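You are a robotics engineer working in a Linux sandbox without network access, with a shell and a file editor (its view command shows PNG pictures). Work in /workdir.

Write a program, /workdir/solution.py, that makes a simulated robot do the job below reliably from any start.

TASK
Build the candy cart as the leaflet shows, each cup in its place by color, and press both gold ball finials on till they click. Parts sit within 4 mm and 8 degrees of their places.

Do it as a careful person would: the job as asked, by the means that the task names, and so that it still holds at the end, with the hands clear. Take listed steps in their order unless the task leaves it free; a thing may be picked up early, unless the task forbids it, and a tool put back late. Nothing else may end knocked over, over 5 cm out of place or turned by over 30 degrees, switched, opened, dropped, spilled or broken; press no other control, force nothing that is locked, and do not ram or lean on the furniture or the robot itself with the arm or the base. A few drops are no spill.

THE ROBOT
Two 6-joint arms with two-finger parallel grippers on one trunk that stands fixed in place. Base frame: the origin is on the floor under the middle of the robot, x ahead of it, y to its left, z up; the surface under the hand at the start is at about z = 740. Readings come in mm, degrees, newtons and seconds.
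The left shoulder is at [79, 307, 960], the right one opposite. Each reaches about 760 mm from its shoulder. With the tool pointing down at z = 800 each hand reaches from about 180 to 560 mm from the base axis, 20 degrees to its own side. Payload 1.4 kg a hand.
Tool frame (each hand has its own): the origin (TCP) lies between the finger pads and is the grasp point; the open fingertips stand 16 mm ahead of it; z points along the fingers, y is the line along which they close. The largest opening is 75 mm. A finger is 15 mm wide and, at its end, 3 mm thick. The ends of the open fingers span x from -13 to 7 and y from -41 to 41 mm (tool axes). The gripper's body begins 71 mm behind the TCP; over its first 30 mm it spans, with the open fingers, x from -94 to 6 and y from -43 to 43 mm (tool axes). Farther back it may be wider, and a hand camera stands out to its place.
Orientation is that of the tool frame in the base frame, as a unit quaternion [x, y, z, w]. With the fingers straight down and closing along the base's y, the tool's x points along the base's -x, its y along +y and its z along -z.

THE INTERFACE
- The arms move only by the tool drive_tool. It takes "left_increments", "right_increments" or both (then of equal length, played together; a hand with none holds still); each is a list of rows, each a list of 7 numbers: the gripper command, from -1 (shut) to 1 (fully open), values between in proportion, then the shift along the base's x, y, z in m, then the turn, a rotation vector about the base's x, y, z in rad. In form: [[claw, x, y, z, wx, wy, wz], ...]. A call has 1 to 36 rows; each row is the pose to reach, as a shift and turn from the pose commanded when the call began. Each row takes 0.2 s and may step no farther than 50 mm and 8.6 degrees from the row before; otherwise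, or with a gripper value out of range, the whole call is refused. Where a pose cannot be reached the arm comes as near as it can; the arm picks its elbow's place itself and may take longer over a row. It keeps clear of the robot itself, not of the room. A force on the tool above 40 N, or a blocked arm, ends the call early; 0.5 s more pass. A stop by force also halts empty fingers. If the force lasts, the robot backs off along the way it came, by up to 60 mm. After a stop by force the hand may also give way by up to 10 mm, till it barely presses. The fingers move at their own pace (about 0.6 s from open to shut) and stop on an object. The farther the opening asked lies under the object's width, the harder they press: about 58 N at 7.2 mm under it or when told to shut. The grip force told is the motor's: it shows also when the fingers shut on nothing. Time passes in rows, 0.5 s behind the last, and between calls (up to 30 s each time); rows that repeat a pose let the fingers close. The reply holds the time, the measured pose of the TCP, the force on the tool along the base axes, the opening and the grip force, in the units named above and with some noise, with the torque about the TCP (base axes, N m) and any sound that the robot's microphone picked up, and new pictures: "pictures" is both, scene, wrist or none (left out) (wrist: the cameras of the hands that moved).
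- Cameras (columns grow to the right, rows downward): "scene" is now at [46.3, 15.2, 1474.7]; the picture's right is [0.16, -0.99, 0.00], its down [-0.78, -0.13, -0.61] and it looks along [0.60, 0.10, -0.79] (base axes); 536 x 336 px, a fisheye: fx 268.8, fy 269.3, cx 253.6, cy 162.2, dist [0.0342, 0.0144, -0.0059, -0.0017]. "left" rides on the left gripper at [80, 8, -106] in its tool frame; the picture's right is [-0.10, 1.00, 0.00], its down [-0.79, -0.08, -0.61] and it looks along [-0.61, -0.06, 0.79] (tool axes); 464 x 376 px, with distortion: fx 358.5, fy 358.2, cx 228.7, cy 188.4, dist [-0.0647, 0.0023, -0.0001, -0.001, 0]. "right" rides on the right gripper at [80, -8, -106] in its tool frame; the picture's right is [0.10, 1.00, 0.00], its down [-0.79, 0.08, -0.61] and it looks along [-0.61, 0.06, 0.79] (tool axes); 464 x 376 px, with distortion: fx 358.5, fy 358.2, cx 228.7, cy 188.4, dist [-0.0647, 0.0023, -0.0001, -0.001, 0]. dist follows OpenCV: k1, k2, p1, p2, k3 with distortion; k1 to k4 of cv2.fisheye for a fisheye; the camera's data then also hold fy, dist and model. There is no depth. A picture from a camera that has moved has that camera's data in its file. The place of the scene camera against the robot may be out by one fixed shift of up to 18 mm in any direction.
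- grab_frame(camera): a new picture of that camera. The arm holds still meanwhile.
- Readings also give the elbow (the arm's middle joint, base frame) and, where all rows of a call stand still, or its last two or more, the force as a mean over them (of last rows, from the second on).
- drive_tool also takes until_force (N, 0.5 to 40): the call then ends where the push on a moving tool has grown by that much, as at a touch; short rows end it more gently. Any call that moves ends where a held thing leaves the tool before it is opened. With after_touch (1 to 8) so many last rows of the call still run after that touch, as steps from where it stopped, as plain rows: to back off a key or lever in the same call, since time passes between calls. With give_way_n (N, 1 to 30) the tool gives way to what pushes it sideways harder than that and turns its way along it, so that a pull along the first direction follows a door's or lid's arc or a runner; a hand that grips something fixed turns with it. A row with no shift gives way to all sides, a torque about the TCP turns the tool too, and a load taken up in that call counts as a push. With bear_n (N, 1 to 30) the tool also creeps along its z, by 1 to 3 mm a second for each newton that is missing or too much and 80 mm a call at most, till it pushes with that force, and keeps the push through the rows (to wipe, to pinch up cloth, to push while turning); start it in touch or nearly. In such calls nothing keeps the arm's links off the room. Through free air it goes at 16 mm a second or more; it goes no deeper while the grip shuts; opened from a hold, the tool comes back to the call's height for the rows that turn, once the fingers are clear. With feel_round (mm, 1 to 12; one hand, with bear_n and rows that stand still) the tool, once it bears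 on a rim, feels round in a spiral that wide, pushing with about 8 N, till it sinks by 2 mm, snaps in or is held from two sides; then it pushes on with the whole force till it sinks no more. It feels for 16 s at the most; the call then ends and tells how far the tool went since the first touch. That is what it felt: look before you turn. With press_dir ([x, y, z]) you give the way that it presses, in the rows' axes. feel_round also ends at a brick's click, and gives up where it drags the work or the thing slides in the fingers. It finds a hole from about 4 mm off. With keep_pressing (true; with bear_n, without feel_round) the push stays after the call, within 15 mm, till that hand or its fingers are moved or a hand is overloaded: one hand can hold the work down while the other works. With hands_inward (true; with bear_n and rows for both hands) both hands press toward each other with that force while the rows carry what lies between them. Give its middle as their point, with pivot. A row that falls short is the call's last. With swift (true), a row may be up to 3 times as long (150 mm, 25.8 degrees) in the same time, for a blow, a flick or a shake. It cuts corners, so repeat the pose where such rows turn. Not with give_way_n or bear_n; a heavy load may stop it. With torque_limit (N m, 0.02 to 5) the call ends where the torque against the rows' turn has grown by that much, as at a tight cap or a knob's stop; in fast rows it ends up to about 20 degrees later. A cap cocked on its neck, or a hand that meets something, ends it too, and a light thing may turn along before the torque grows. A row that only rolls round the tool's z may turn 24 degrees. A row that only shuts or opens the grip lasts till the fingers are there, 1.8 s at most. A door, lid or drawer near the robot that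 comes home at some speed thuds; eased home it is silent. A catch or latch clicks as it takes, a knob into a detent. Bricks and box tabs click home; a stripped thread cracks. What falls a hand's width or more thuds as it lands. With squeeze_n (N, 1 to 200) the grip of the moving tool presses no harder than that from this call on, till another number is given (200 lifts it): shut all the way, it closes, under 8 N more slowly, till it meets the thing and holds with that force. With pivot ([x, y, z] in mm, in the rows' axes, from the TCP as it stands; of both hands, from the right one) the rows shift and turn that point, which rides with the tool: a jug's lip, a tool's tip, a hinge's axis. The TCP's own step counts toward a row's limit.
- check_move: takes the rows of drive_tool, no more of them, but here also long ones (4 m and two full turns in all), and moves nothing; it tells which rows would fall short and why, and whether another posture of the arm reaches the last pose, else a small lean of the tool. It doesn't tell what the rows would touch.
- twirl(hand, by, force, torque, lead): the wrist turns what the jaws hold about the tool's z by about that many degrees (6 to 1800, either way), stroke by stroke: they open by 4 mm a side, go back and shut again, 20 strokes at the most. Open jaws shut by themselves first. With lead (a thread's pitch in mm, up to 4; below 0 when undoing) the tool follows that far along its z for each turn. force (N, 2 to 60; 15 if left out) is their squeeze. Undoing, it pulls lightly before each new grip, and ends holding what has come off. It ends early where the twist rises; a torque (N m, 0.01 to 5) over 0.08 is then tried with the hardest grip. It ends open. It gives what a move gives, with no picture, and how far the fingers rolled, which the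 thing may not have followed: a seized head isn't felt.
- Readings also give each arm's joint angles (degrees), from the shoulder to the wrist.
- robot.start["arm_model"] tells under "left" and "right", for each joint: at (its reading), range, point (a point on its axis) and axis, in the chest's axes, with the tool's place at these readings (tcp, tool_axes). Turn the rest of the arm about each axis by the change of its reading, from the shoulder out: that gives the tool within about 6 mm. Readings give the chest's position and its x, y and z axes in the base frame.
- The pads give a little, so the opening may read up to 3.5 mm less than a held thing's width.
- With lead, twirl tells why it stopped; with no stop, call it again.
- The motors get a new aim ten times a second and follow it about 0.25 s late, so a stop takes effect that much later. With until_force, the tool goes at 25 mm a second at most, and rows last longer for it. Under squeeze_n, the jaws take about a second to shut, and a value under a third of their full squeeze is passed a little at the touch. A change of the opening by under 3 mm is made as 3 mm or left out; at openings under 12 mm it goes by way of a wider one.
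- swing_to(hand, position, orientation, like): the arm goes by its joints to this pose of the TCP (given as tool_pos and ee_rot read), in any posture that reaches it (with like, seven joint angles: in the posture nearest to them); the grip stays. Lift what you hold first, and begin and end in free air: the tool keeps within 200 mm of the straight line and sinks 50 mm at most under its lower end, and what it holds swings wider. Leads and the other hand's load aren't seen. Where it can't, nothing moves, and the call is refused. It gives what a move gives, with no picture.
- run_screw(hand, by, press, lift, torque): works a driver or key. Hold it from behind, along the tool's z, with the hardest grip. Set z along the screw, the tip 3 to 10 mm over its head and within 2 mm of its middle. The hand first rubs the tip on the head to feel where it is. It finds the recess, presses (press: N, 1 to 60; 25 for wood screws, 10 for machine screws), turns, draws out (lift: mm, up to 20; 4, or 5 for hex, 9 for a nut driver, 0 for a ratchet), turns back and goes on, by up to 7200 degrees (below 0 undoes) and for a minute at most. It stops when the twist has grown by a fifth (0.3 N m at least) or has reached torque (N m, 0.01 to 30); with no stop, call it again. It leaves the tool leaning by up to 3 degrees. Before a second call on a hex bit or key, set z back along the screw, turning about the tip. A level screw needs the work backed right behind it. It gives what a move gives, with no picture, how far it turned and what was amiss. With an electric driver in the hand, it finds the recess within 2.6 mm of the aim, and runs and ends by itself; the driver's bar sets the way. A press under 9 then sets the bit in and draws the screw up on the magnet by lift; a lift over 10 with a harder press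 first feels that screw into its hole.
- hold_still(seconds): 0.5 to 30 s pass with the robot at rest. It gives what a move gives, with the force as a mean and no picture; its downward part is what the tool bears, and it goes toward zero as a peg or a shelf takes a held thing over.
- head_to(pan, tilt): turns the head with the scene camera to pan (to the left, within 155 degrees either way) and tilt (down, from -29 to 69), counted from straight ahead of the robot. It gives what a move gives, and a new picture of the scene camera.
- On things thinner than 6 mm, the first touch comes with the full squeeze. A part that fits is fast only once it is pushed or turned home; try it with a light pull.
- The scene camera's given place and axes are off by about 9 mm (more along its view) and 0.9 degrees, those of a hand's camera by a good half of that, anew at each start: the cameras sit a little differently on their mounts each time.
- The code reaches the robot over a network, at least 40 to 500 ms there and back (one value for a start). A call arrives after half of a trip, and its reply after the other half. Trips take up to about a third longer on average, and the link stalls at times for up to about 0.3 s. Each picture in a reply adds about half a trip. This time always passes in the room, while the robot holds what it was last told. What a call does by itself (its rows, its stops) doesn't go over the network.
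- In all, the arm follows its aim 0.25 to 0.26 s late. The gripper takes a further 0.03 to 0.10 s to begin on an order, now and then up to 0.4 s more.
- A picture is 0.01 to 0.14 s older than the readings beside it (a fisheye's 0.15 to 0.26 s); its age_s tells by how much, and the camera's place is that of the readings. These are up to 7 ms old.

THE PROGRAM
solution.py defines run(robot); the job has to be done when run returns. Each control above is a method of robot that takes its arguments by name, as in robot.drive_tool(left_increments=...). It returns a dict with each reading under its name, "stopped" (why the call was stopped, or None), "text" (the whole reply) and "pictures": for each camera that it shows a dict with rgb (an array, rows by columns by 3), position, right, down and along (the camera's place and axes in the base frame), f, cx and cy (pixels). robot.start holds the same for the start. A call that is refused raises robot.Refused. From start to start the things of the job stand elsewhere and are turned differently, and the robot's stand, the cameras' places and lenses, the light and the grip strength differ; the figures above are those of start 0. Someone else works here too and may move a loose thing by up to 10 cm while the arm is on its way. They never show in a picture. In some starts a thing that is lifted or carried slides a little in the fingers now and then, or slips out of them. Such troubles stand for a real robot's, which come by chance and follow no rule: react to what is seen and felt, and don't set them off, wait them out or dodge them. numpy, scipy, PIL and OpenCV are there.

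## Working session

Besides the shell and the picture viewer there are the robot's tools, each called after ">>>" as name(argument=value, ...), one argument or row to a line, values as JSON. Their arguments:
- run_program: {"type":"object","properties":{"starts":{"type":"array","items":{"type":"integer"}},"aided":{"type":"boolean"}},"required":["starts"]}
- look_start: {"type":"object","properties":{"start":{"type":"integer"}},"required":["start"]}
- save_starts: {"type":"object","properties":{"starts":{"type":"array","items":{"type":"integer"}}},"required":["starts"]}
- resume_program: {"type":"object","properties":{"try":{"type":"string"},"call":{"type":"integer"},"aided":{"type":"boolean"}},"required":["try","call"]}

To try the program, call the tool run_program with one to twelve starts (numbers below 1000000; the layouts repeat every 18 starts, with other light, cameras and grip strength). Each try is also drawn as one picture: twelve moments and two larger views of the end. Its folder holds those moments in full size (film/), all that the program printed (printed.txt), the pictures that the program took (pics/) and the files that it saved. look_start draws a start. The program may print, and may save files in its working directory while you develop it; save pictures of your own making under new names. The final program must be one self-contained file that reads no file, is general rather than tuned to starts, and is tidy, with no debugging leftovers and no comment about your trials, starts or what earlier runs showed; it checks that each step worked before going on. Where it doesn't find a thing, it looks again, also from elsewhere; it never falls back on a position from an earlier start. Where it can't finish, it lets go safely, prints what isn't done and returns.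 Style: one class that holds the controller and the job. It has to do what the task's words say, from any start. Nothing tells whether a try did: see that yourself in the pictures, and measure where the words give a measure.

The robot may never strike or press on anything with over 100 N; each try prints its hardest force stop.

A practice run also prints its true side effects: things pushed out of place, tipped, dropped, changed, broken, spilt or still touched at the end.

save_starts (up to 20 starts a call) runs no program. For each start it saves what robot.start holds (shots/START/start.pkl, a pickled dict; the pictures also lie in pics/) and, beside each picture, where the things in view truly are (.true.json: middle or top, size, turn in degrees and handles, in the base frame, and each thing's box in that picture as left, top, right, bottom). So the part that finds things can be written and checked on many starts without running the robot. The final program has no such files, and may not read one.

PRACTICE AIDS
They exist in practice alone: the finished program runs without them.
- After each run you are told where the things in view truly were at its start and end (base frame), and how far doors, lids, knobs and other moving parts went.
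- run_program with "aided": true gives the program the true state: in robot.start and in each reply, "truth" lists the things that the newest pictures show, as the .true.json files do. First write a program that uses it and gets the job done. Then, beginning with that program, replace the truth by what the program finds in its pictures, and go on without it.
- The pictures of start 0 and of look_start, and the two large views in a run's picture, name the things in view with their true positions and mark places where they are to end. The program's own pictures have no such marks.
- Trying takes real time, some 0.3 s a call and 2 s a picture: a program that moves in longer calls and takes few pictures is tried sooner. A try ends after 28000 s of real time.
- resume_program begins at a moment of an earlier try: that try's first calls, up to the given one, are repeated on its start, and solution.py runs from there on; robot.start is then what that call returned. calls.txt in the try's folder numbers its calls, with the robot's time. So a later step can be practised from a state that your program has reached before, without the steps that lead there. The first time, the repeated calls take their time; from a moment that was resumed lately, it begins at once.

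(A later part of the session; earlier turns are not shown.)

View /workdir/tmp/a.png

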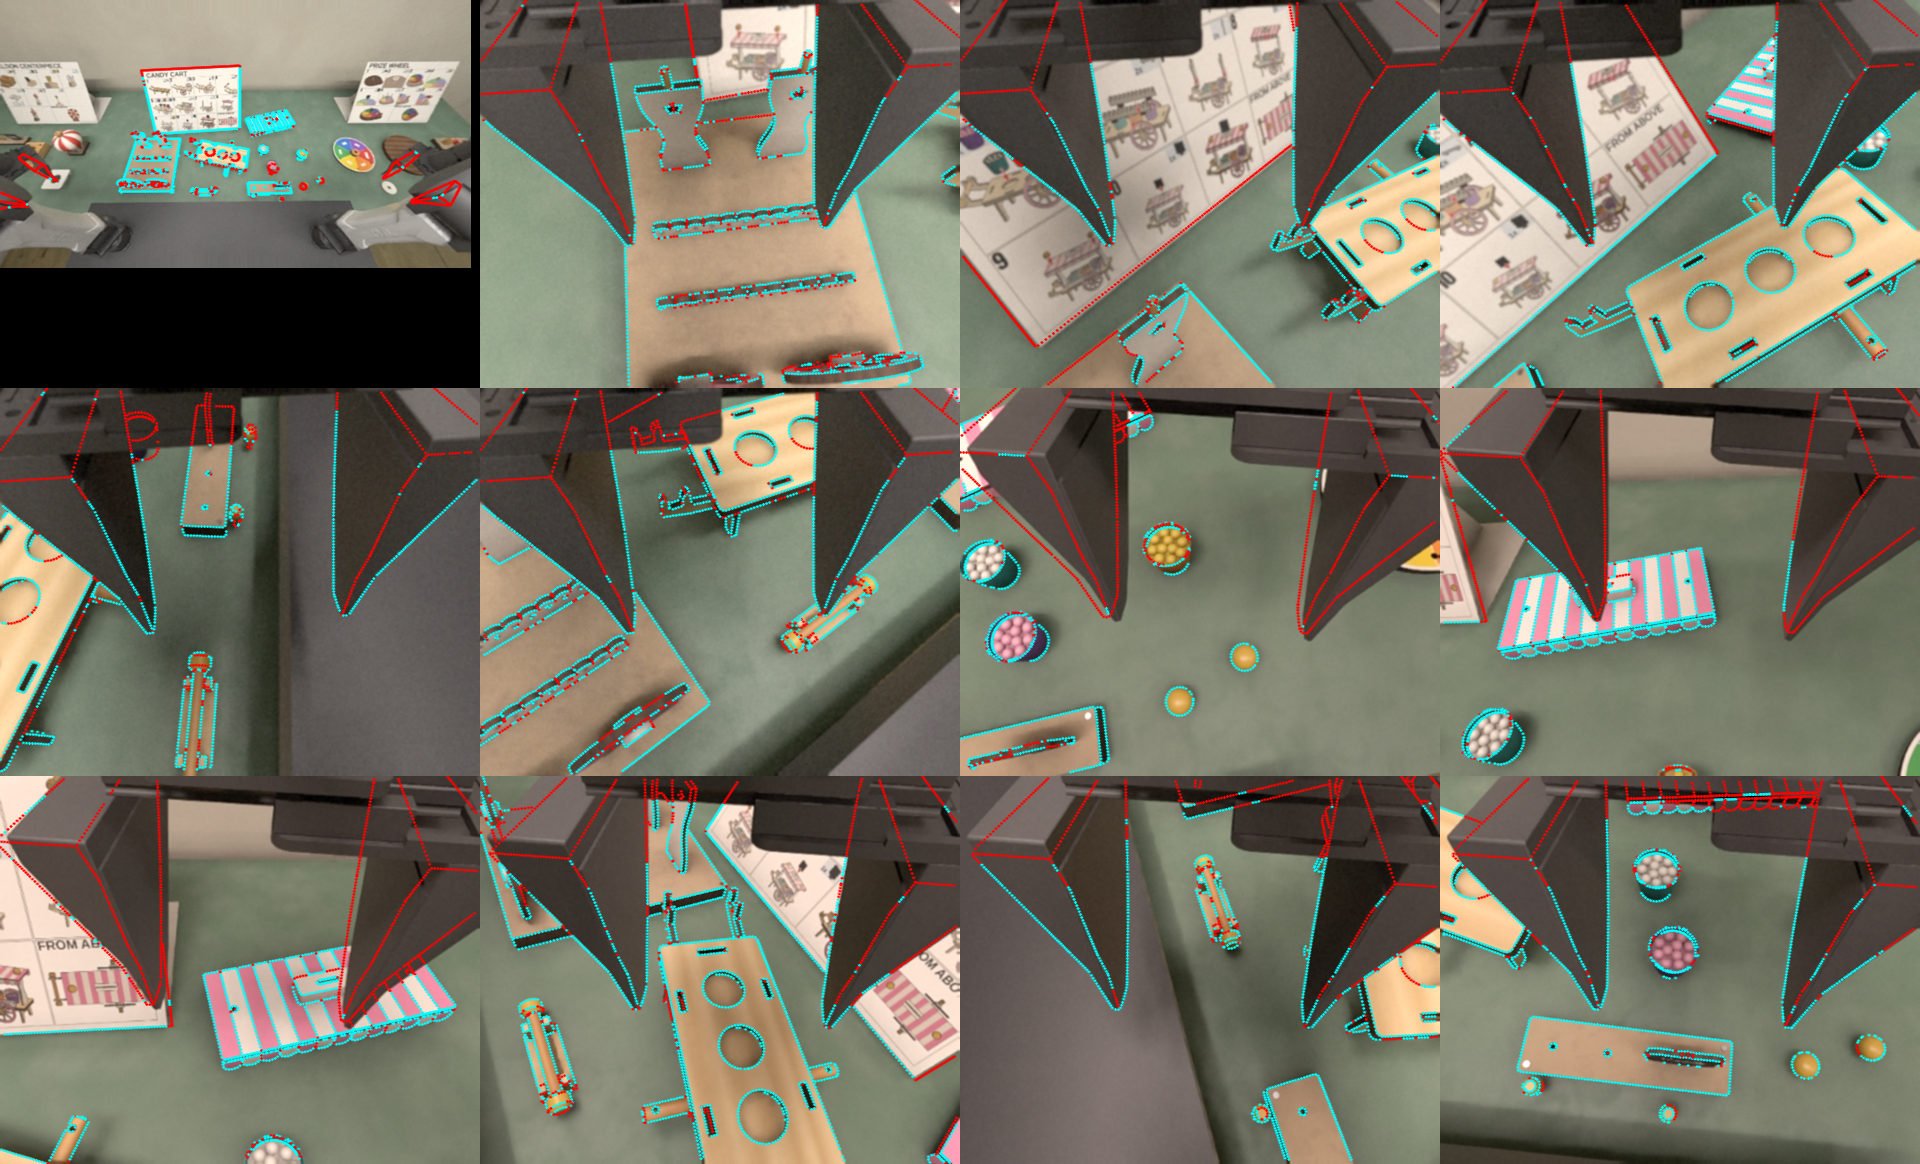

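```bash
cd /workdir && ls -la . src tmp && wc -l src/*.py && cat src/p1_math.py src/p2_mesh.py
```

```text
.:
total 80
drwxr-xr-x  8 agent agent  4096 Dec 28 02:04 .
drwxr-xr-x 22 root  root   4096 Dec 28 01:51 ..
drwxr-xr-x  2 agent agent  4096 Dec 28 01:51 pics
drwxr-xr-x 32 agent agent  4096 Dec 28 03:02 runs
drwxr-xr-x 20 agent agent  4096 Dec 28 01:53 shots
-rw-r--r--  1 agent agent 45217 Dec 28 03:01 solution.py
drwxr-xr-x  2 agent agent  4096 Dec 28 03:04 src
drwxr-xr-x  3 agent agent  4096 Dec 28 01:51 start0
drwxr-xr-x  2 agent agent  4096 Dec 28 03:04 tmp

src:
total 72
drwxr-xr-x 2 agent agent  4096 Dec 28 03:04 .
drwxr-xr-x 8 agent agent  4096 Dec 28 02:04 ..
-rw-r--r-- 1 agent agent  2870 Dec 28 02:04 p1_math.py
-rw-r--r-- 1 agent agent  3872 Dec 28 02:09 p2_mesh.py
-rw-r--r-- 1 agent agent 11757 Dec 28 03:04 p3_vision.py
-rw-r--r-- 1 agent agent 11299 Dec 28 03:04 p4_kit.py
-rw-r--r-- 1 agent agent  6648 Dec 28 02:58 p5_arm.py
-rw-r--r-- 1 agent agent  5031 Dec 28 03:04 q1_belief.py
-rw-r--r-- 1 agent agent  2697 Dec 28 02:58 q2_move.py
-rw-r--r-- 1 agent agent  4654 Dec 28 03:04 q3_look.py
-rw-r--r-- 1 agent agent   767 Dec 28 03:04 q4_plan.py

tmp:
total 4812
drwxr-xr-x 2 agent agent    4096 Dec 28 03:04 .
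drwxr-xr-x 8 agent agent    4096 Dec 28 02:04 ..
-rw-r--r-- 1 agent agent     401 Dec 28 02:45 P_canopy.pkl
-rw-r--r-- 1 agent agent     316 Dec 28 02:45 P_cradle.pkl
-rw-r--r-- 1 agent agent    1363 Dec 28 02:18 P_deck.pkl
-rw-r--r-- 1 agent agent    1218 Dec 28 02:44 P_finger.pkl
-rw-r--r-- 1 agent agent     277 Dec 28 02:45 P_handle.pkl
-rw-r--r-- 1 agent agent     298 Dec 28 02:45 P_pin.pkl
-rw-r--r-- 1 agent agent     350 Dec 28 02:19 P_rail.pkl
-rw-r--r-- 1 agent agent     686 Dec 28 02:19 P_upright.pkl
-rw-r--r-- 1 agent agent     313 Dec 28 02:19 P_wheel.pkl
-rw-r--r-- 1 agent agent   13149 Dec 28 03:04 _cls.py
-rw-r--r-- 1 agent agent 3016372 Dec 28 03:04 a.png
-rw-r--r-- 1 agent agent  358788 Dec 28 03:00 b.png
-rw-r--r-- 1 agent agent    5858 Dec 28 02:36 base0.py
-rw-r--r-- 1 agent agent     271 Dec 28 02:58 build.py
-rw-r--r-- 1 agent agent   83921 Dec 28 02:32 cal010.pkl
-rw-r--r-- 1 agent agent     823 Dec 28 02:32 cal1.py
-rw-r--r-- 1 agent agent    2098 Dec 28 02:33 cal2.py
-rw-r--r-- 1 agent agent    1530 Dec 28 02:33 cal3.py
-rw-r--r-- 1 agent agent    5318 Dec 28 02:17 deckposes.pkl
-rw-r--r-- 1 agent agent    4488 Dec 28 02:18 deckposes2.pkl
-rw-r--r-- 1 agent agent    5556 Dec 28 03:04 dev.py
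-rw-r--r-- 1 agent agent     837 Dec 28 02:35 fine1.py
-rw-r--r-- 1 agent agent    1876 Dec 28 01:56 kin.py
-rw-r--r-- 1 agent agent    2093 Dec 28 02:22 layouts.py
-rw-r--r-- 1 agent agent    1032 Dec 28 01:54 lib.py
-rw-r--r-- 1 agent agent    1118 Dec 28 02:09 m_deck.py
-rw-r--r-- 1 agent agent    2042 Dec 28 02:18 m_deck2.py
-rw-r--r-- 1 agent agent    1142 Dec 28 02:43 m_finger.py
-rw-r--r-- 1 agent agent    3123 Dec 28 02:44 m_finger2.py
-rw-r--r-- 1 agent agent    4022 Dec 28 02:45 m_more.py
-rw-r--r-- 1 agent agent    2679 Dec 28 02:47 m_more2.py
-rw-r--r-- 1 agent agent    4366 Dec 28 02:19 m_parts.py
-rw-r--r-- 1 agent agent    1678 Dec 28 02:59 mock.py
-rw-r--r-- 1 agent agent     565 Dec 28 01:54 mont.py
-rw-r--r-- 1 agent agent    1117 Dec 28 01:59 show.py
-rw-r--r-- 1 agent agent     719 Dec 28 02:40 stiff.py
-rw-r--r-- 1 agent agent    2919 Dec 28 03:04 surv.py
-rw-r--r-- 1 agent agent    1919 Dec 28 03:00 t.py
-rw-r--r-- 1 agent agent 1269180 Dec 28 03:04 w0.pkl
-rw-r--r-- 1 agent agent    1343 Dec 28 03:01 x_survey.py
-rw-r--r-- 1 agent agent     697 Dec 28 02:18 zoom.py
  100 src/p1_math.py
   80 src/p2_mesh.py
  206 src/p3_vision.py
  196 src/p4_kit.py
  112 src/p5_arm.py
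  108 src/q1_belief.py
   45 src/q2_move.py
   86 src/q3_look.py
   12 src/q4_plan.py
  945 total
import itertools
from types import SimpleNamespace

import cv2
import numpy as np
from scipy.sparse import coo_matrix
from scipy.sparse.csgraph import connected_components
from scipy.spatial.transform import Rotation

# ---------------------------------------------------------------- rigid motions (mm, degrees)

X, Y, Z = np.eye(3)
norm, inv = np.linalg.norm, np.linalg.inv


def unit(v):
    v = np.asarray(v, float)
    return v / np.maximum(norm(v, axis=-1, keepdims=True), 1e-12)


def skew(v):
    return np.array([[0, -v[2], v[1]], [v[2], 0, -v[0]], [-v[1], v[0], 0.0]])


def pose(position=(0, 0, 0), rotation=None):
    frame = np.eye(4)
    frame[:3, 3] = position
    if rotation is not None:
        frame[:3, :3] = rotation
    return frame


def shift(x=0.0, y=0.0, z=0.0):
    return pose((x, y, z))


def turn(axis, degrees=None):
    """A turn about an axis; without degrees, the axis is a rotation vector in radians."""
    size = np.sqrt(np.dot(axis, axis))
    angle = size if degrees is None else np.radians(degrees)
    k = skew(np.divide(axis, max(size, 1e-12)))
    return pose(rotation=np.eye(3) + np.sin(angle) * k + (1 - np.cos(angle)) * k @ k)


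def turn_vector(frame):
    r = frame[:3, :3]
    v = np.array([r[2, 1] - r[1, 2], r[0, 2] - r[2, 0], r[1, 0] - r[0, 1]]) / 2
    sine, cosine = np.sqrt(v @ v), (np.trace(r) - 1) / 2
    if cosine < -0.99:
        return Rotation.from_matrix(r).as_rotvec()
    return v * (np.arctan2(sine, cosine) / sine if sine > 1e-9 else 1.0)


def moved(frame, step):
    """The frame after a step (shift, rotation vector) given in its own axes."""
    return frame @ pose(step[:3]) @ turn(step[3:])


def step_between(a, b):
    relative = inv(a) @ b
    return np.r_[relative[:3, 3], turn_vector(relative)]


def gap(a, b):
    """Distance and angle between two frames."""
    step = step_between(a, b)
    return norm(step[:3]), np.degrees(norm(step[3:]))


def carry(frame, points):
    return np.asarray(points, float) @ frame[:3, :3].T + frame[:3, 3]


def heading(frame):
    return np.degrees(np.arctan2(frame[1, 0], frame[0, 0]))


def wrap(degrees, period=360):
    return (degrees + period / 2) % period - period / 2


def aligning(a, b):
    """The smallest turn that takes direction a to direction b."""
    axis = np.cross(unit(a), unit(b))
    if norm(axis) < 1e-9:
        axis = np.cross(a, [0.3, 0.5, 0.8])
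    return turn(axis, np.degrees(np.arccos(np.clip(unit(a) @ unit(b), -1, 1))))


def spread(mm, degrees):
    """The covariance of a step with these standard deviations."""
    return np.diag(np.r_[np.broadcast_to(mm, 3), np.radians(np.broadcast_to(degrees, 3))] ** 2)


def adjoint(frame):
    """Takes a step in the axes of `frame` to the same motion in the axes of its parent."""
    r = frame[:3, :3]
    return np.block([[r, skew(frame[:3, 3]) @ r], [np.zeros((3, 3)), r]])


# ---------------------------------------------------------------- building shapes
# A face is (outlines, colour): the first outline runs anticlockwise, the others are holes.

def ring(radius, x=0.0, y=0.0, count=24, start=0, end=None):
    angles = np.radians(np.arange(count) * 360 / count if end is None else np.linspace(start, end, count))
    return np.c_[x + radius * np.cos(angles), y + radius * np.sin(angles)]


def oblong(length, width, x=0.0, y=0.0, corner=0.0):
    signs = ((1, 1), (-1, 1), (-1, -1), (1, -1))
    return np.vstack([ring(corner, x + a * (length / 2 - corner), y + b * (width / 2 - corner),
                           5 if corner else 1, 90 * k, 90 * k + 90) for k, (a, b) in enumerate(signs)])


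def mirrored(half):
    """A whole outline from its right half, which runs upward."""
    half = np.array(half, float)
    return np.vstack([half, (half[half[:, 0] > 0] * [-1, 1])[::-1]])


def at_height(outline, z):
    return np.c_[outline, np.full(len(outline), z)]


def prism(outline, low, high, colour, rim=None, holes=()):
    outlines = [np.array(outline, float)] + [np.array(hole, float)[::-1] for hole in holes]
    faces = [([at_height(o, high) for o in outlines], colour),
             ([at_height(o[::-1], low) for o in outlines], colour)]
    for o in outlines:
        for a, b in zip(o, np.roll(o, -1, axis=0)):
            faces.append(([np.array([[*a, low], [*b, low], [*b, high], [*a, high]])], rim or colour))
    return faces


def lathe(profile, colour, count=24):
    """A turned body from (radius, height) points, which run upward on its outside."""
    faces = []
    for (r0, z0), (r1, z1) in zip(profile, profile[1:]):
        a, b = at_height(ring(r0, count=count), z0), at_height(ring(r1, count=count), z1)
        if z0 == z1:
            outlines = [a, b[::-1]] if r0 > r1 else [b[::-1], a]
            faces.append((outlines[:2 if min(r0, r1) else 1], colour))
        else:
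            faces += [([np.array([a[k - 1], a[k], b[k], b[k - 1]])], colour) for k in range(count)]
    return faces


def placed(frame, faces):
    return [([carry(frame, o) for o in outlines], colour) for outlines, colour in faces]


def solid(faces):
    """Joins faces into a mesh that knows its edges and its smooth patches."""
    index, points, loops, normals, owners = {}, [], [], [], {}
    for number, (outlines, _) in enumerate(faces):
        loops.append([])
        for outline in outlines:
            loop = [index.setdefault(tuple(key), len(index)) for key in np.round(outline * 100).astype(int)]
            for k, point in zip(loop, outline):
                if k == len(points):
                    points.append(point)
            loops[-1].append(np.array(loop))
            for a, b in zip(loop, loop[1:] + loop[:1]):
                if a != b:
                    owners.setdefault((min(a, b), max(a, b)), []).append(number)
        normals.append(np.cross(outlines[0], np.roll(outlines[0], -1, axis=0)).sum(0))
    points, normals = np.array(points), unit(normals)
    colours = np.array([colour for _, colour in faces], float)
    ends = np.array(list(owners))
    sides = np.array([(o[0], o[-1]) for o in owners.values()])
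    one, two = sides.T
    smooth = ((normals[one] * normals[two]).sum(1) > 0.82) & (colours[one] == colours[two]).all(1) & (one != two)
    links = coo_matrix((np.ones(smooth.sum()), (one[smooth], two[smooth])), (len(faces),) * 2)
    return SimpleNamespace(points=points, loops=loops, normals=normals, colours=colours, ends=ends, sides=sides,
                           anchors=points[[face[0][0] for face in loops]], smooth=smooth,
                           patches=connected_components(links, directed=False)[1],
                           corners=np.concatenate([face[0] for face in loops]),
                           starts=np.cumsum([0] + [len(face[0]) for face in loops[:-1]]))
```

```bash
cd /workdir && cat src/p3_vision.py src/p4_kit.py
```

```text
# ---------------------------------------------------------------- fitting shapes to pictures
# A body is (mesh, frame), with the frame given in the camera's axes.

MAT = (84, 104, 87)


def make_view(picture):
    """A picture without its lens distortion, with the gradients that the edge fits need."""
    height, width = picture["rgb"].shape[:2]
    lens = np.array([[picture["f"], 0, picture["cx"]], [0, picture.get("fy", picture["f"]), picture["cy"]], [0, 0, 1.0]])
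    dist = np.array(picture.get("dist", np.zeros(5)), float)
    fisheye = picture.get("model") == "fisheye"
    f = picture["f"] * (1.15 if fisheye else 1)
    size = (int(width * 1.6), int(height * 1.45)) if fisheye else (width + 16, height + 12)
    centre = np.array([picture["cx"] / width * size[0], picture["cy"] / height * size[1]])
    pinhole = np.array([[f, 0, centre[0]], [0, f, centre[1]], [0, 0, 1.0]])
    u, v = (cv2.fisheye if fisheye else cv2).initUndistortRectifyMap(lens, dist, np.eye(3), pinhole, size, cv2.CV_32FC1)
    image = cv2.remap(picture["rgb"].astype(np.float32), u, v, cv2.INTER_CUBIC, borderMode=cv2.BORDER_REPLICATE)
    image = cv2.GaussianBlur(np.maximum(image, 0), (0, 0), 0.7)
    level = cv2.GaussianBlur(image.mean(2), (0, 0), 2.0)[..., None] + 20
    slopes = [cv2.Scharr(image, cv2.CV_32F, a, 1 - a) / 32 for a in (1, 0)]
    axes = Rotation.from_matrix(np.array([picture[k] for k in ("right", "down", "along")]).T).as_matrix()
    return SimpleNamespace(image=image, level=level, slopes=slopes, f=f, centre=centre, size=np.array(size),
                           valid=(u > 1) & (u < width - 2) & (v > 1) & (v < height - 2),
                           frame=pose(picture["position"], axes))


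def project(view, points):
    return points[..., :2] / np.maximum(points[..., 2:], 1.0) * view.f + view.centre


def rays(view, pixels):
    flat = (np.asarray(pixels, float) - view.centre) / view.f
    return np.concatenate([flat, np.ones(flat.shape[:-1] + (1,))], -1)


def pick(image, pixels):
    """Values of an image between its pixels."""
    flat = pixels.reshape(len(pixels), -1, 2).astype(np.float32)
    values = cv2.remap(image, flat, None, cv2.INTER_LINEAR, borderMode=cv2.BORDER_REPLICATE)
    return values.reshape(pixels.shape[:-1] + (-1,))


def render(view, bodies, onto=None):
    """Draws bodies: for each pixel its nearness (1 / depth) and the face seen there (0 is the bare table)."""
    if onto is None:
        onto = SimpleNamespace(near=np.zeros(view.valid.shape, np.float32), face=np.zeros(view.valid.shape, np.int32),
                               colours=np.array([MAT], float), patches=np.zeros(1, int))
    near, seen, colours, patches, firsts = onto.near.copy(), onto.face.copy(), [onto.colours], [onto.patches], []
    across, down = [((np.arange(n) - c) / view.f).astype(np.float32) for n, c in zip(view.size, view.centre)]
    for mesh, frame in bodies:
        first = sum(map(len, patches))
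        firsts.append(first)
        points, normals = carry(frame, mesh.points), mesh.normals @ frame[:3, :3].T
        offsets = (normals * carry(frame, mesh.anchors)).sum(1)
        colours.append(mesh.colours * (0.58 + 0.42 * np.maximum(normals @ view.frame[2, :3], -0.3))[:, None])
        patches.append(mesh.patches + first)
        pixels = np.c_[project(view, points), points[:, 2]]
        low, high = [op.reduceat(pixels[mesh.corners], mesh.starts) for op in (np.minimum, np.maximum)]
        boxes = np.c_[np.maximum(low[:, :2], 0), np.minimum(high[:, :2] + 2, view.size)].astype(int)
        fine = np.round(np.clip(pixels[:, :2], -3e4, 3e4) * 16).astype(np.int32)
        for k in np.flatnonzero((offsets < 0) & (low[:, 2] > 8) & (boxes[:, :2] < boxes[:, 2:]).all(1)):
            x0, y0, x1, y1 = boxes[k]
            mask = np.zeros((y1 - y0, x1 - x0), np.uint8)
            cv2.fillPoly(mask, [fine[loop] - (16 * x0, 16 * y0) for loop in mesh.loops[k]], 1, shift=4)
            a, b, c = (normals[k] / offsets[k]).tolist()
            nearness = np.minimum((a * across[x0:x1] + c) + b * down[y0:y1, None], 1 / low[k, 2])
            front = (nearness > near[y0:y1, x0:x1]) & mask.view(bool)
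            near[y0:y1, x0:x1][front] = nearness[front]
            seen[y0:y1, x0:x1][front] = first + k
    return SimpleNamespace(near=near, face=seen, colours=np.vstack(colours), patches=np.concatenate(patches), firsts=firsts)


def tinted(colours):
    """Colours with their tint enlarged, since light and shade change it least."""
    grey = colours.mean(-1, keepdims=True)
    return grey + 2.5 * (colours - grey)


def visible_edges(view, bodies, drawn, spacing):
    """Points along the edges that the drawing shows, with their normals and the step in colour expected there."""
    found = []
    for (mesh, frame), first in zip(bodies, drawn.firsts):
        points = carry(frame, mesh.points)
        front = ((mesh.normals @ frame[:3, :3].T) * carry(frame, mesh.anchors)).sum(1) < 0
        one, two = front[mesh.sides.T]
        edges = np.flatnonzero(np.where(mesh.smooth, one != two, one | two) & (points[mesh.ends, 2] > 8).all(1))
        a, b = points[mesh.ends[edges].T]
        runs = project(view, b) - project(view, a)
        lengths = np.minimum(norm(runs, axis=1), 900) + 1e-6
        marks = np.arange(spacing / 2, lengths.sum(), spacing)
        k = np.searchsorted(np.cumsum(lengths), marks)
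        part = 1 - (np.cumsum(lengths)[k] - marks) / lengths[k]
        spots = a[k] + part[:, None] * (b - a)[k]
        normals = unit(runs[k, ::-1] * [1, -1])
        beside = np.round(project(view, spots) + np.array([-1.7, 1.7])[:, None, None] * normals).astype(int)
        u, v = np.clip(beside, 0, view.size - 1).transpose(2, 0, 1)
        faces = drawn.face[v, u]
        patches, own = drawn.patches[faces], mesh.patches[mesh.sides[edges[k]].T] + first
        mine = (patches == own[0]) | (patches == own[1])
        keep = (view.valid[v, u] & (drawn.near[v, u] * (spots[:, 2] - np.where(mine, 12, 3)) < 1)).all(0)
        keep &= (patches[0] != patches[1]) & mine.any(0)
        colours = drawn.colours[faces]
        step = tinted(colours[1] - colours[0]) / (colours.mean((0, 2))[:, None] + 20)
        found.append([value[keep] for value in (spots, normals, step, edges[k], part)])
    spots, normals, step, edges, part = map(np.concatenate, zip(*found))
    return SimpleNamespace(spots=spots, normals=normals, step=step, edges=edges, part=part)


def edge_strength(view, edges, pixels):
    """How well the picture shows each edge at its row of pixels (0 to 1), and the size of the gradient there."""
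    gx, gy = pick(view.slopes[0], pixels), pick(view.slopes[1], pixels)
    nx, ny = edges.normals.T[:, :, None, None]
    across, along = tinted(gx * nx + gy * ny), tinted(gy * nx - gx * ny)
    size = np.sqrt((across ** 2).sum(2)) + 1e-6
    contrast = size / pick(view.level, pixels)[..., 0]
    agreement = (across * unit(edges.step)[:, None]).sum(2) / size
    doubt = 0.1 + 0.6 * np.exp(-(edges.step ** 2).sum(1) / 0.25)[:, None]
    straight = size ** 2 / (size ** 2 + 2 * (along ** 2).sum(2))
    return contrast ** 2 / (contrast ** 2 + 0.006) * straight * (doubt + (1 - doubt) * np.clip(agreement + 0.3, 0, 1)), size


def edge_peaks(view, edges, reach):
    """The three likeliest places of each edge along its normal: offsets in pixels, and strengths."""
    offsets = np.arange(-reach - 1, reach + 2.0)
    pixels = project(view, edges.spots)[:, None] + offsets[:, None] * edges.normals[:, None]
    strength, size = edge_strength(view, edges, pixels)
    before, here, after = size[:, :-2], size[:, 1:-1], size[:, 2:]
    strength = strength[:, 1:-1] * ((here >= before) & (here > after))
    places = offsets[1:-1] + np.clip((after - before) / (2 * np.maximum(2 * here - before - after, 1e-6)), -0.5, 0.5)
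    best = np.argsort(-strength, axis=1)[:, :3]
    return np.take_along_axis(places, best, 1), np.take_along_axis(strength, best, 1)


def edge_jacobian(view, frame, local, normals):
    """How far each edge point moves along its normal for a step of the frame."""
    points = carry(frame, local)
    slope = np.c_[normals, -(normals * points[:, :2]).sum(1) / points[:, 2]] * (view.f / points[:, 2:])
    slope = slope @ frame[:3, :3]
    return np.c_[slope, np.cross(local, slope)]


def match_weights(misses, strengths, width):
    """Shares each edge among its peaks: the mean miss and how much it counts."""
    likely = strengths * np.exp(-0.5 * (misses / width) ** 2)
    total = likely.sum(1) + 1e-9
    return (likely * misses).sum(1) / total, total / (total + 0.25)


def settle(view, edges, drawn_at, frame, guess, stiffness, reach):
    """Moves a frame till the edges, which were drawn at another frame, lie on the picture's."""
    local = carry(inv(drawn_at), edges.spots)
    edges = SimpleNamespace(spots=carry(frame, local), normals=edges.normals, step=edges.step)
    origin = project(view, edges.spots)
    places, strengths = edge_peaks(view, edges, reach)
    for width in np.geomspace(max(reach / 2, 1.2), 0.8, 4 + reach):
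        now = ((project(view, carry(frame, local)) - origin) * edges.normals).sum(1)
        misses, weights = match_weights(places - now[:, None], strengths, width)
        jacobian = edge_jacobian(view, frame, local, edges.normals)
        weighted = jacobian.T * weights / (1.5 * width) ** 2
        information = weighted @ jacobian + stiffness
        frame = moved(frame, np.linalg.solve(information, weighted @ misses + stiffness @ step_between(frame, guess)))
    off = step_between(frame, guess)
    hits = (strengths * np.exp(-0.5 * (places - now[:, None]) ** 2)).max(1)
    return SimpleNamespace(frame=frame, cov=inv(information), score=hits.mean(), count=len(hits), strain=off @ stiffness @ off)


def best_shifts(view, edges, reach, count):
    """The shifts in the picture at which the edges match best."""
    stride = 2 if reach > 8 else 1
    steps = np.arange(-(reach // stride), reach // stride + 1) * stride
    shifts = np.stack(np.meshgrid(steps, steps), -1).reshape(-1, 2)
    some = np.linspace(0, len(edges.spots) - 1, min(len(edges.spots), 130)).astype(int)
    few = SimpleNamespace(normals=edges.normals[some], step=edges.step[some])
    scores = edge_strength(view, few, project(view, edges.spots[some])[:, None] + shifts)[0].mean(0)
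    table = cv2.GaussianBlur(scores.reshape(len(steps), -1), (0, 0), 0.7)
    peaks = np.flatnonzero(table == cv2.dilate(table, np.ones((5, 5))))
    return shifts[peaks[np.argsort(-table.ravel()[peaks])[:count]]]


def merit(result):
    return result.score - 0.004 * result.strain


def fit(view, parts, guess, cov, behind=None, search=0, start=None):
    """Fits rigid parts, each a (mesh, place), whose common frame is near `guess` with covariance `cov`.

    `behind` is a drawing of everything else; `search` is how many pixels the guess may be off.
    The result holds the frame, its covariance and a score: the share of the edges that were found.
    """
    stiffness = inv(cov)
    result = SimpleNamespace(frame=guess if start is None else start)
    for reach in (6, 4, 3) if search else (4, 3):
        frame = result.frame
        bodies = [(mesh, frame @ place) for mesh, place in parts]
        edges = visible_edges(view, bodies, render(view, bodies, behind), 3.0)
        if len(edges.spots) < 8:
            return SimpleNamespace(frame=guess, cov=cov, score=0.0, count=0, strain=0.0)
        starts = [frame]
        if reach == 6:
            depth = np.median(edges.spots[:, 2])
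            starts = [shift(*(s * depth / view.f)) @ frame for s in best_shifts(view, edges, int(search), 4)]
        result = max((settle(view, edges, frame, begin, guess, stiffness, reach) for begin in starts), key=merit)
    return result


# ---------------------------------------------------------------- the kit

TABLE = 740.0
WOOD, BURNT, DOWEL, GOLD = (215, 175, 120), (60, 45, 40), (215, 150, 95), (215, 170, 60)
WHITE, PINK, MDF, TAB, DARK = (215, 210, 205), (215, 115, 150), (175, 145, 115), (85, 60, 45), (43, 43, 45)
ROSE, SNOW = (225, 135, 175), (230, 230, 225)
SAME = np.eye(4)
FACING_Y = turn(X, 90)
FACING_X = turn(Z, 90) @ FACING_Y
DOWN = turn(Y, 180)
PAD = 8.0
HALF_TURNS = np.array([SAME, turn(Z, 180)])
YAWS = np.array([turn(Z, angle) for angle in range(0, 360, 15)])
SPINS = np.array([turn(Y, angle) @ flip for angle in range(0, 360, 15) for flip in HALF_TURNS])


def block(length, width, low, high, x=0.0, y=0.0, corner=0.0, frame=SAME):
    """A box with rounded upright edges that stands for part of a thing when clearances are checked."""
    return frame @ shift(x, y, (low + high) / 2), [length / 2 - corner, width / 2 - corner, (high - low) / 2, corner, 0]


def drum(radius, low, high, x=0.0, y=0.0, frame=SAME):
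    return block(2 * radius, 2 * radius, low, high, x, y, radius, frame)


def pinches(point, width, tilts=range(-30, 56, 10), frame=SAME, cost=0.0):
    """Grips that close along y with the pads on a point; a tilt above zero lowers the camera's side."""
    return [SimpleNamespace(frame=frame @ pose(point) @ turn(Y, -tilt) @ DOWN @ shift(z=-PAD), width=width,
                            cost=cost + abs(tilt - 10) / 100) for tilt in tilts]


def kind(faces, blocks, grips=(), turns=HALF_TURNS, rests=(SAME,), squeeze=200, rough=0.1):
    """A kind of thing: `turns` leave it unchanged, `rests` are the ways in which it may lie on the table,
    and its shape is known to within `rough`."""
    mesh = solid(faces)
    a, b = mesh.points[mesh.ends.T]
    along = np.vstack([a + part * (b - a) for part in np.linspace(0, 1, 9)])
    cell = max(4.0, np.ptp(along, axis=0).max() / 14)
    hull = along[np.unique(np.round(along / [cell, cell, cell / 2]), axis=0, return_index=True)[1]]
    middle = (along.min(0) + along.max(0)) / 2
    return SimpleNamespace(mesh=mesh, blocks=blocks, hull=hull, middle=middle, radius=norm(along - middle, axis=1).max(),
                           grips=grips, turns=turns, squeeze=squeeze, rough=rough,
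                           rests=[shift(z=TABLE - carry(rest, along)[:, 2].min()) @ rest for rest in rests])


def plate(outline, thickness, colour, rim=None, holes=(), frame=FACING_Y):
    return placed(frame, prism(outline, -thickness / 2, thickness / 2, colour, rim, holes))


def tab(width, depth, thickness, x=0.0):
    return plate(mirrored([(width / 2 - 1.3, -depth), (width / 2, 1.3 - depth), (width / 2, -0.05)]) + [x, 0], thickness, TAB)


def make_deck():
    recesses = [ring(18.6, x) for x in (-54, 0, 54)]
    slots = [oblong(20.2, 6, x, y) for x in (-48, 48) for y in (-39, 39)] + [oblong(6, 28.3, x) for x in (-95, 95)]
    faces = prism(oblong(214.3, 96.3, corner=4.8), -11.8, 0, WOOD, BURNT, recesses + slots)
    faces += [([at_height(recess, -5.7)], WOOD) for recess in recesses]
    faces += prism(oblong(13.6, 96, 30), -29.4, -11.9, WOOD)
    axle = shift(30, 0, -19.3) @ FACING_Y
    faces += placed(axle, lathe([(0, -82.2), (4.9, -82.2), (5.9, -81.2), (5.9, -48), (5.9, 48), (5.9, 81.2), (4.9, 82.2), (0, 82.2)], DOWEL))
    blocks = [block(214, 96, -12, 0), drum(6, -82, 82, frame=axle), block(14, 96, -30, -12, 30)]
    leg = [(-44, -66), (-32, -66), (-24, -32), (24, -32), (32, -66), (44, -66), (40, -11.8), (-40, -11.8)]
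    hook = [(-153, 0), (-130, -8), (-107.2, -12), (-107.2, 0), (-128, 4.1), (-130, 22.2), (-133, 22.2), (-135.5, 17.2),
            (-135.5, 7.1), (-146.5, 7.1), (-146.5, 17.2), (-149, 22.2), (-152.2, 22.2)]
    for side in (-1, 1):
        faces += plate(leg, 6, WOOD, BURNT, frame=shift(87 * side) @ FACING_X)
        faces += plate(hook, 6, WOOD, BURNT, frame=shift(y=33 * side) @ FACING_Y)
        faces.append(([at_height(ring(2.45, 30, 73 * side, 16), -13.3)], (40, 25, 15)))
        blocks += [block(6, 88, -66, -12, 87 * side), block(25, 6, -8, 22, -140.5, 33 * side), block(22, 6, -12, 3, -118, 33 * side)]
    grips = [grip for x in (-27, 27) for yaw in (-90, 90) for grip in pinches((0, 0, 4.5), 17, (0, 10, 20, 30, 40), shift(x) @ turn(Z, yaw))]
    return kind(faces, blocks, grips, SAME[None])


def make_wheel():
    windows = [np.vstack([ring(36.9, count=6, start=a + 3.5, end=a + 41.5), ring(13.1, count=2, start=a + 35, end=a + 10)])
               for a in range(0, 360, 45)]
    hub = lathe([(6.2, -7.6), (6.6, -8), (11, -8), (11, 8), (6.6, 8), (6.2, 7.6), (6.2, -7.6)], WHITE)
    faces = plate(ring(45, count=64), 5.9, PINK, BURNT, windows + [ring(9)]) + placed(FACING_Y, hub)
    return kind(faces, [drum(45, -3, 3, frame=FACING_Y), drum(11, -8, 8, frame=FACING_Y)],
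                pinches((0, 0, 37), 6, (-25, 0, 25)), SPINS, [FACING_Y])


def make_pin():
    faces = lathe([(0, 0), (2.25, 0), (2.25, 10.8), (2.8, 10.85), (6.35, 14.1), (6.35, 25.7), (4, 29), (0, 29)], GOLD, 20)
    return kind(faces, [drum(2.3, 0, 12), drum(6.4, 13, 29)], pinches((0, 0, 19), 12.7), YAWS, [SAME, FACING_Y, DOWN])


def make_handle():
    knob = lathe([(4.8, 37.5), (5.8, 37.5), (9, 40.5), (9, 48.5), (6, 51.5), (0, 51.5)], GOLD, 20)
    faces = placed(FACING_Y, knob + placed(DOWN, knob) + lathe([(4.75, -37.5), (4.75, 37.5)], DOWEL, 20))
    blocks = [drum(r, low, high, frame=FACING_Y) for r, low, high in ((4.8, -38, 38), (9, 38, 51.5), (9, -51.5, -38))]
    return kind(faces, blocks, pinches((0, 0, 1), 9.6, frame=turn(Z, 90)), SPINS)


def make_cup(colour, candy):
    faces = lathe([(0, 0), (16.6, 0), (22, 34), (20.8, 34), (20, 29)], colour, 32) + lathe([(19.98, 29), (0, 29)], candy, 32)
    return kind(faces, [drum(19, 0, 17), drum(22, 17, 35)], pinches((0, 0, 27), 44), YAWS, squeeze=9, rough=0.5)


def make_rail():
    scallops = [ring(7, 14 * k, 17.3, 9, 0, 180)[:9 if k == -5 else 8] for k in range(5, -6, -1)]
    holes = [ring(2.2, 14 * k, 15.1, 12) for k in range(-5, 6)]
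    faces = plate(np.vstack([[(-77, 0), (77, 0)], *scallops]), 5.9, WHITE, BURNT, holes)
    faces += tab(20, 10.8, 5.6, -48) + tab(20, 10.8, 5.6, 48)
    grips = [grip for x in (-21, -7, 7, 21) for grip in pinches((x, 0, 13), 6, cost=abs(x) / 50)]
    return kind(faces, [block(154, 6, 0, 24), block(116, 6, -11, 0)], grips, rests=[FACING_Y])


def make_upright():
    widths = (22, 22, 21.6, 19.4, 16.4, 13.9, 13, 14, 16.5, 19.5, 21.6, 22, 22)
    star = np.where(np.arange(10)[:, None] % 2, 3.9, 8) * ring(1, count=10, start=90, end=414) + [0, 92]
    faces = plate(mirrored(np.c_[widths, np.linspace(0, 112.1, 13)]), 6, WHITE, BURNT, [star]) + tab(28, 10.6, 5.7)
    faces += lathe([(2.85, 112.15), (2.85, 127.7), (2.1, 128.5), (0, 128.5)], DOWEL, 16)
    blocks = [block(44, 6, -11, 35), block(32, 6, 35, 77), block(44, 6, 77, 112), drum(3, 112, 129)]
    return kind(faces, blocks, pinches((0, 0, 74), 6) + pinches((0, 0, 100), 6, cost=0.5), rests=[FACING_Y])


def make_canopy():
    faces = prism(oblong(234, 100), 0, 5.7, SNOW, BURNT, [ring(3.4, x, 0, 16) for x in (-95, 95)])[1:]
    for k in range(-6, 7):
        colour, holes = SNOW if k % 2 else ROSE, [ring(3.4, 19 * k, 0, 16)[::-1]] * (abs(k) == 5)
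        faces.append(([at_height(outline, 5.7) for outline in [oblong(18, 100, 18 * k)] + holes], colour))
        flap = np.vstack([ring(8.98, 18 * k, -8.3, 7, 180, 360), [(18 * k + 8.98, -0.03), (18 * k - 8.98, -0.03)]])
        for y in (-49, 49):
            faces += plate(flap, 2, colour, frame=shift(y=y) @ FACING_Y)
    faces += prism(oblong(64, 22, corner=3), 5.75, 21.8, SNOW, None, [oblong(22.5, 4.6)])
    faces.append(([at_height(oblong(22.55, 4.65), 20.8)], (90, 90, 85)))
    blocks = [block(234, 100, 0, 6), block(64, 22, 6, 22), block(234, 2, -17, 0, 0, -49), block(234, 2, -17, 0, 0, 49)]
    grips = [grip for x in (-16, -8, 0, 8) for grip in pinches((x, 0, 17.5), 22, range(-20, 51, 10), cost=abs(x) / 10)]
    return kind(faces, blocks, grips)


def make_ball():
    arc = ring(11.5, 0, 10.3, 11, -63.6, 76)
    faces = lathe([(3.2, 8), (3.2, 0), (arc[0, 0], 0), *map(tuple, arc[1:]), (0, 21.8)], GOLD)
    return kind(faces, [drum(11.5, 5, 16), drum(9, 0, 22)], pinches((0, 0, 8.5), 23), YAWS)


def make_board():
    outline = mirrored([(15.8, 0), (16.5, 1.7), (21.2, 2.3), (25.2, 5.5), (27.4, 9.1), (27.9, 12.5), (26.9, 17.2), (25.4, 23),
                        (26.6, 26.9), (30, 29.8), (26.7, 32.5), (25.5, 36.5), (26.6, 41.5), (27.9, 46.9), (27.2, 51.6),
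                        (24.5, 55), (20.9, 57.3), (16.5, 57.7), (11.8, 56.4), (7.7, 55.3), (3.8, 55.8), (0, 59.7)])
    return kind(plate(outline, 4, DARK, TAB) + tab(22, 9.5, 3.8), [block(58, 4, 0, 59), block(22, 4, -10, 0)],
                pinches((0, 0, 30), 4, range(-40, 61, 10)), rests=[FACING_Y])


def make_cradle():
    faces = prism(oblong(28, 66), 0, 1, MDF)
    for y in (-29, 29):
        faces += plate(mirrored([(11, 1.05), (11, 20), (5.8, 20), (5.8, 16.3)]), 7.4, MDF, frame=shift(y=y) @ FACING_Y)
    return kind(faces, [block(28, 68, 0, 2), block(22, 8, 0, 20, 0, -29), block(22, 8, 0, 20, 0, 29)], rough=1.5)


def make_stand():
    holes = [ring(2.7, -60.5, 0, 12), ring(2.7, -105, 0, 12), oblong(22.5, 4.6)]
    return kind(prism(oblong(172, 44.5, -42.6, 0, 3), -18, 0, MDF, BURNT, holes), [block(172, 45, -18, 0, -42.6)], turns=SAME[None], rough=0.5)


def make_rack():
    return kind(prism(oblong(249, 210, 104.5, 0, 3), -18, 0, MDF, BURNT), [block(249, 210, -18, 0, 104.5)], turns=SAME[None], rough=0.5)


def make_leaflet():
    sheet = turn(Y, 30) @ shift(z=153.5) @ FACING_X
    return kind(plate(oblong(429, 307), 1, SNOW, frame=sheet), [block(435, 312, -3, 60, frame=sheet), block(100, 435, 0, 190, 150)],
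                turns=SAME[None], rough=6)


KINDS = {"deck": make_deck(), "wheel": make_wheel(), "pin": make_pin(), "handle": make_handle(),
         "teal": make_cup((40, 150, 145), (225, 225, 220)), "orange": make_cup((200, 110, 45), (200, 180, 70)),
         "purple": make_cup((110, 55, 150), (215, 130, 175)), "rail": make_rail(), "upright": make_upright(),
         "canopy": make_canopy(), "ball": make_ball(), "board": make_board(), "cradle": make_cradle(),
         "stand": make_stand(), "rack": make_rack(), "leaflet": make_leaflet()}


def finger_sections(opening):
    """Cross-sections of one finger in the tool's axes, from its root to its tip."""
    sizes = ((-59.5, -66, 8.2, 4, 24.4), (-47.6, -58.9, 5.8, 3, 22.6), (-21.4, -38.2, 6.2, 1.5, 11.3),
             (-8.7, -26.3, 5.2, 0.6, 7.4), (14.1, -6.8, 6.3, 0.1, 2.8), (15.3, -5.1, 1.3, 0.15, 1.2))
    return np.array([[(back, inner, z), (front, inner, z), (front, outer, z), (back, 0.6 * outer + 0.4 * inner, z)]
                     for z, back, front, inner, outer in sizes]) + [0, opening / 2, 0]


def make_finger(side):
    sections, faces = (finger_sections(0) * [1, side, 1])[:, ::side], []
    for a, b in zip(sections, sections[1:]):
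        for k in range(4):
            faces += [([np.array([a[k - 1], a[k], b[k]])], DARK), ([np.array([a[k - 1], b[k], b[k - 1]])], DARK)]
    return solid(faces + [([sections[0][::-1]], DARK), ([sections[-1]], DARK)])


FINGERS = {side: make_finger(side) for side in (-1, 1)}
GRIPPER = SimpleNamespace(middle=np.array([0, 0, -15.0]), radius=50, rough=0.5)
```

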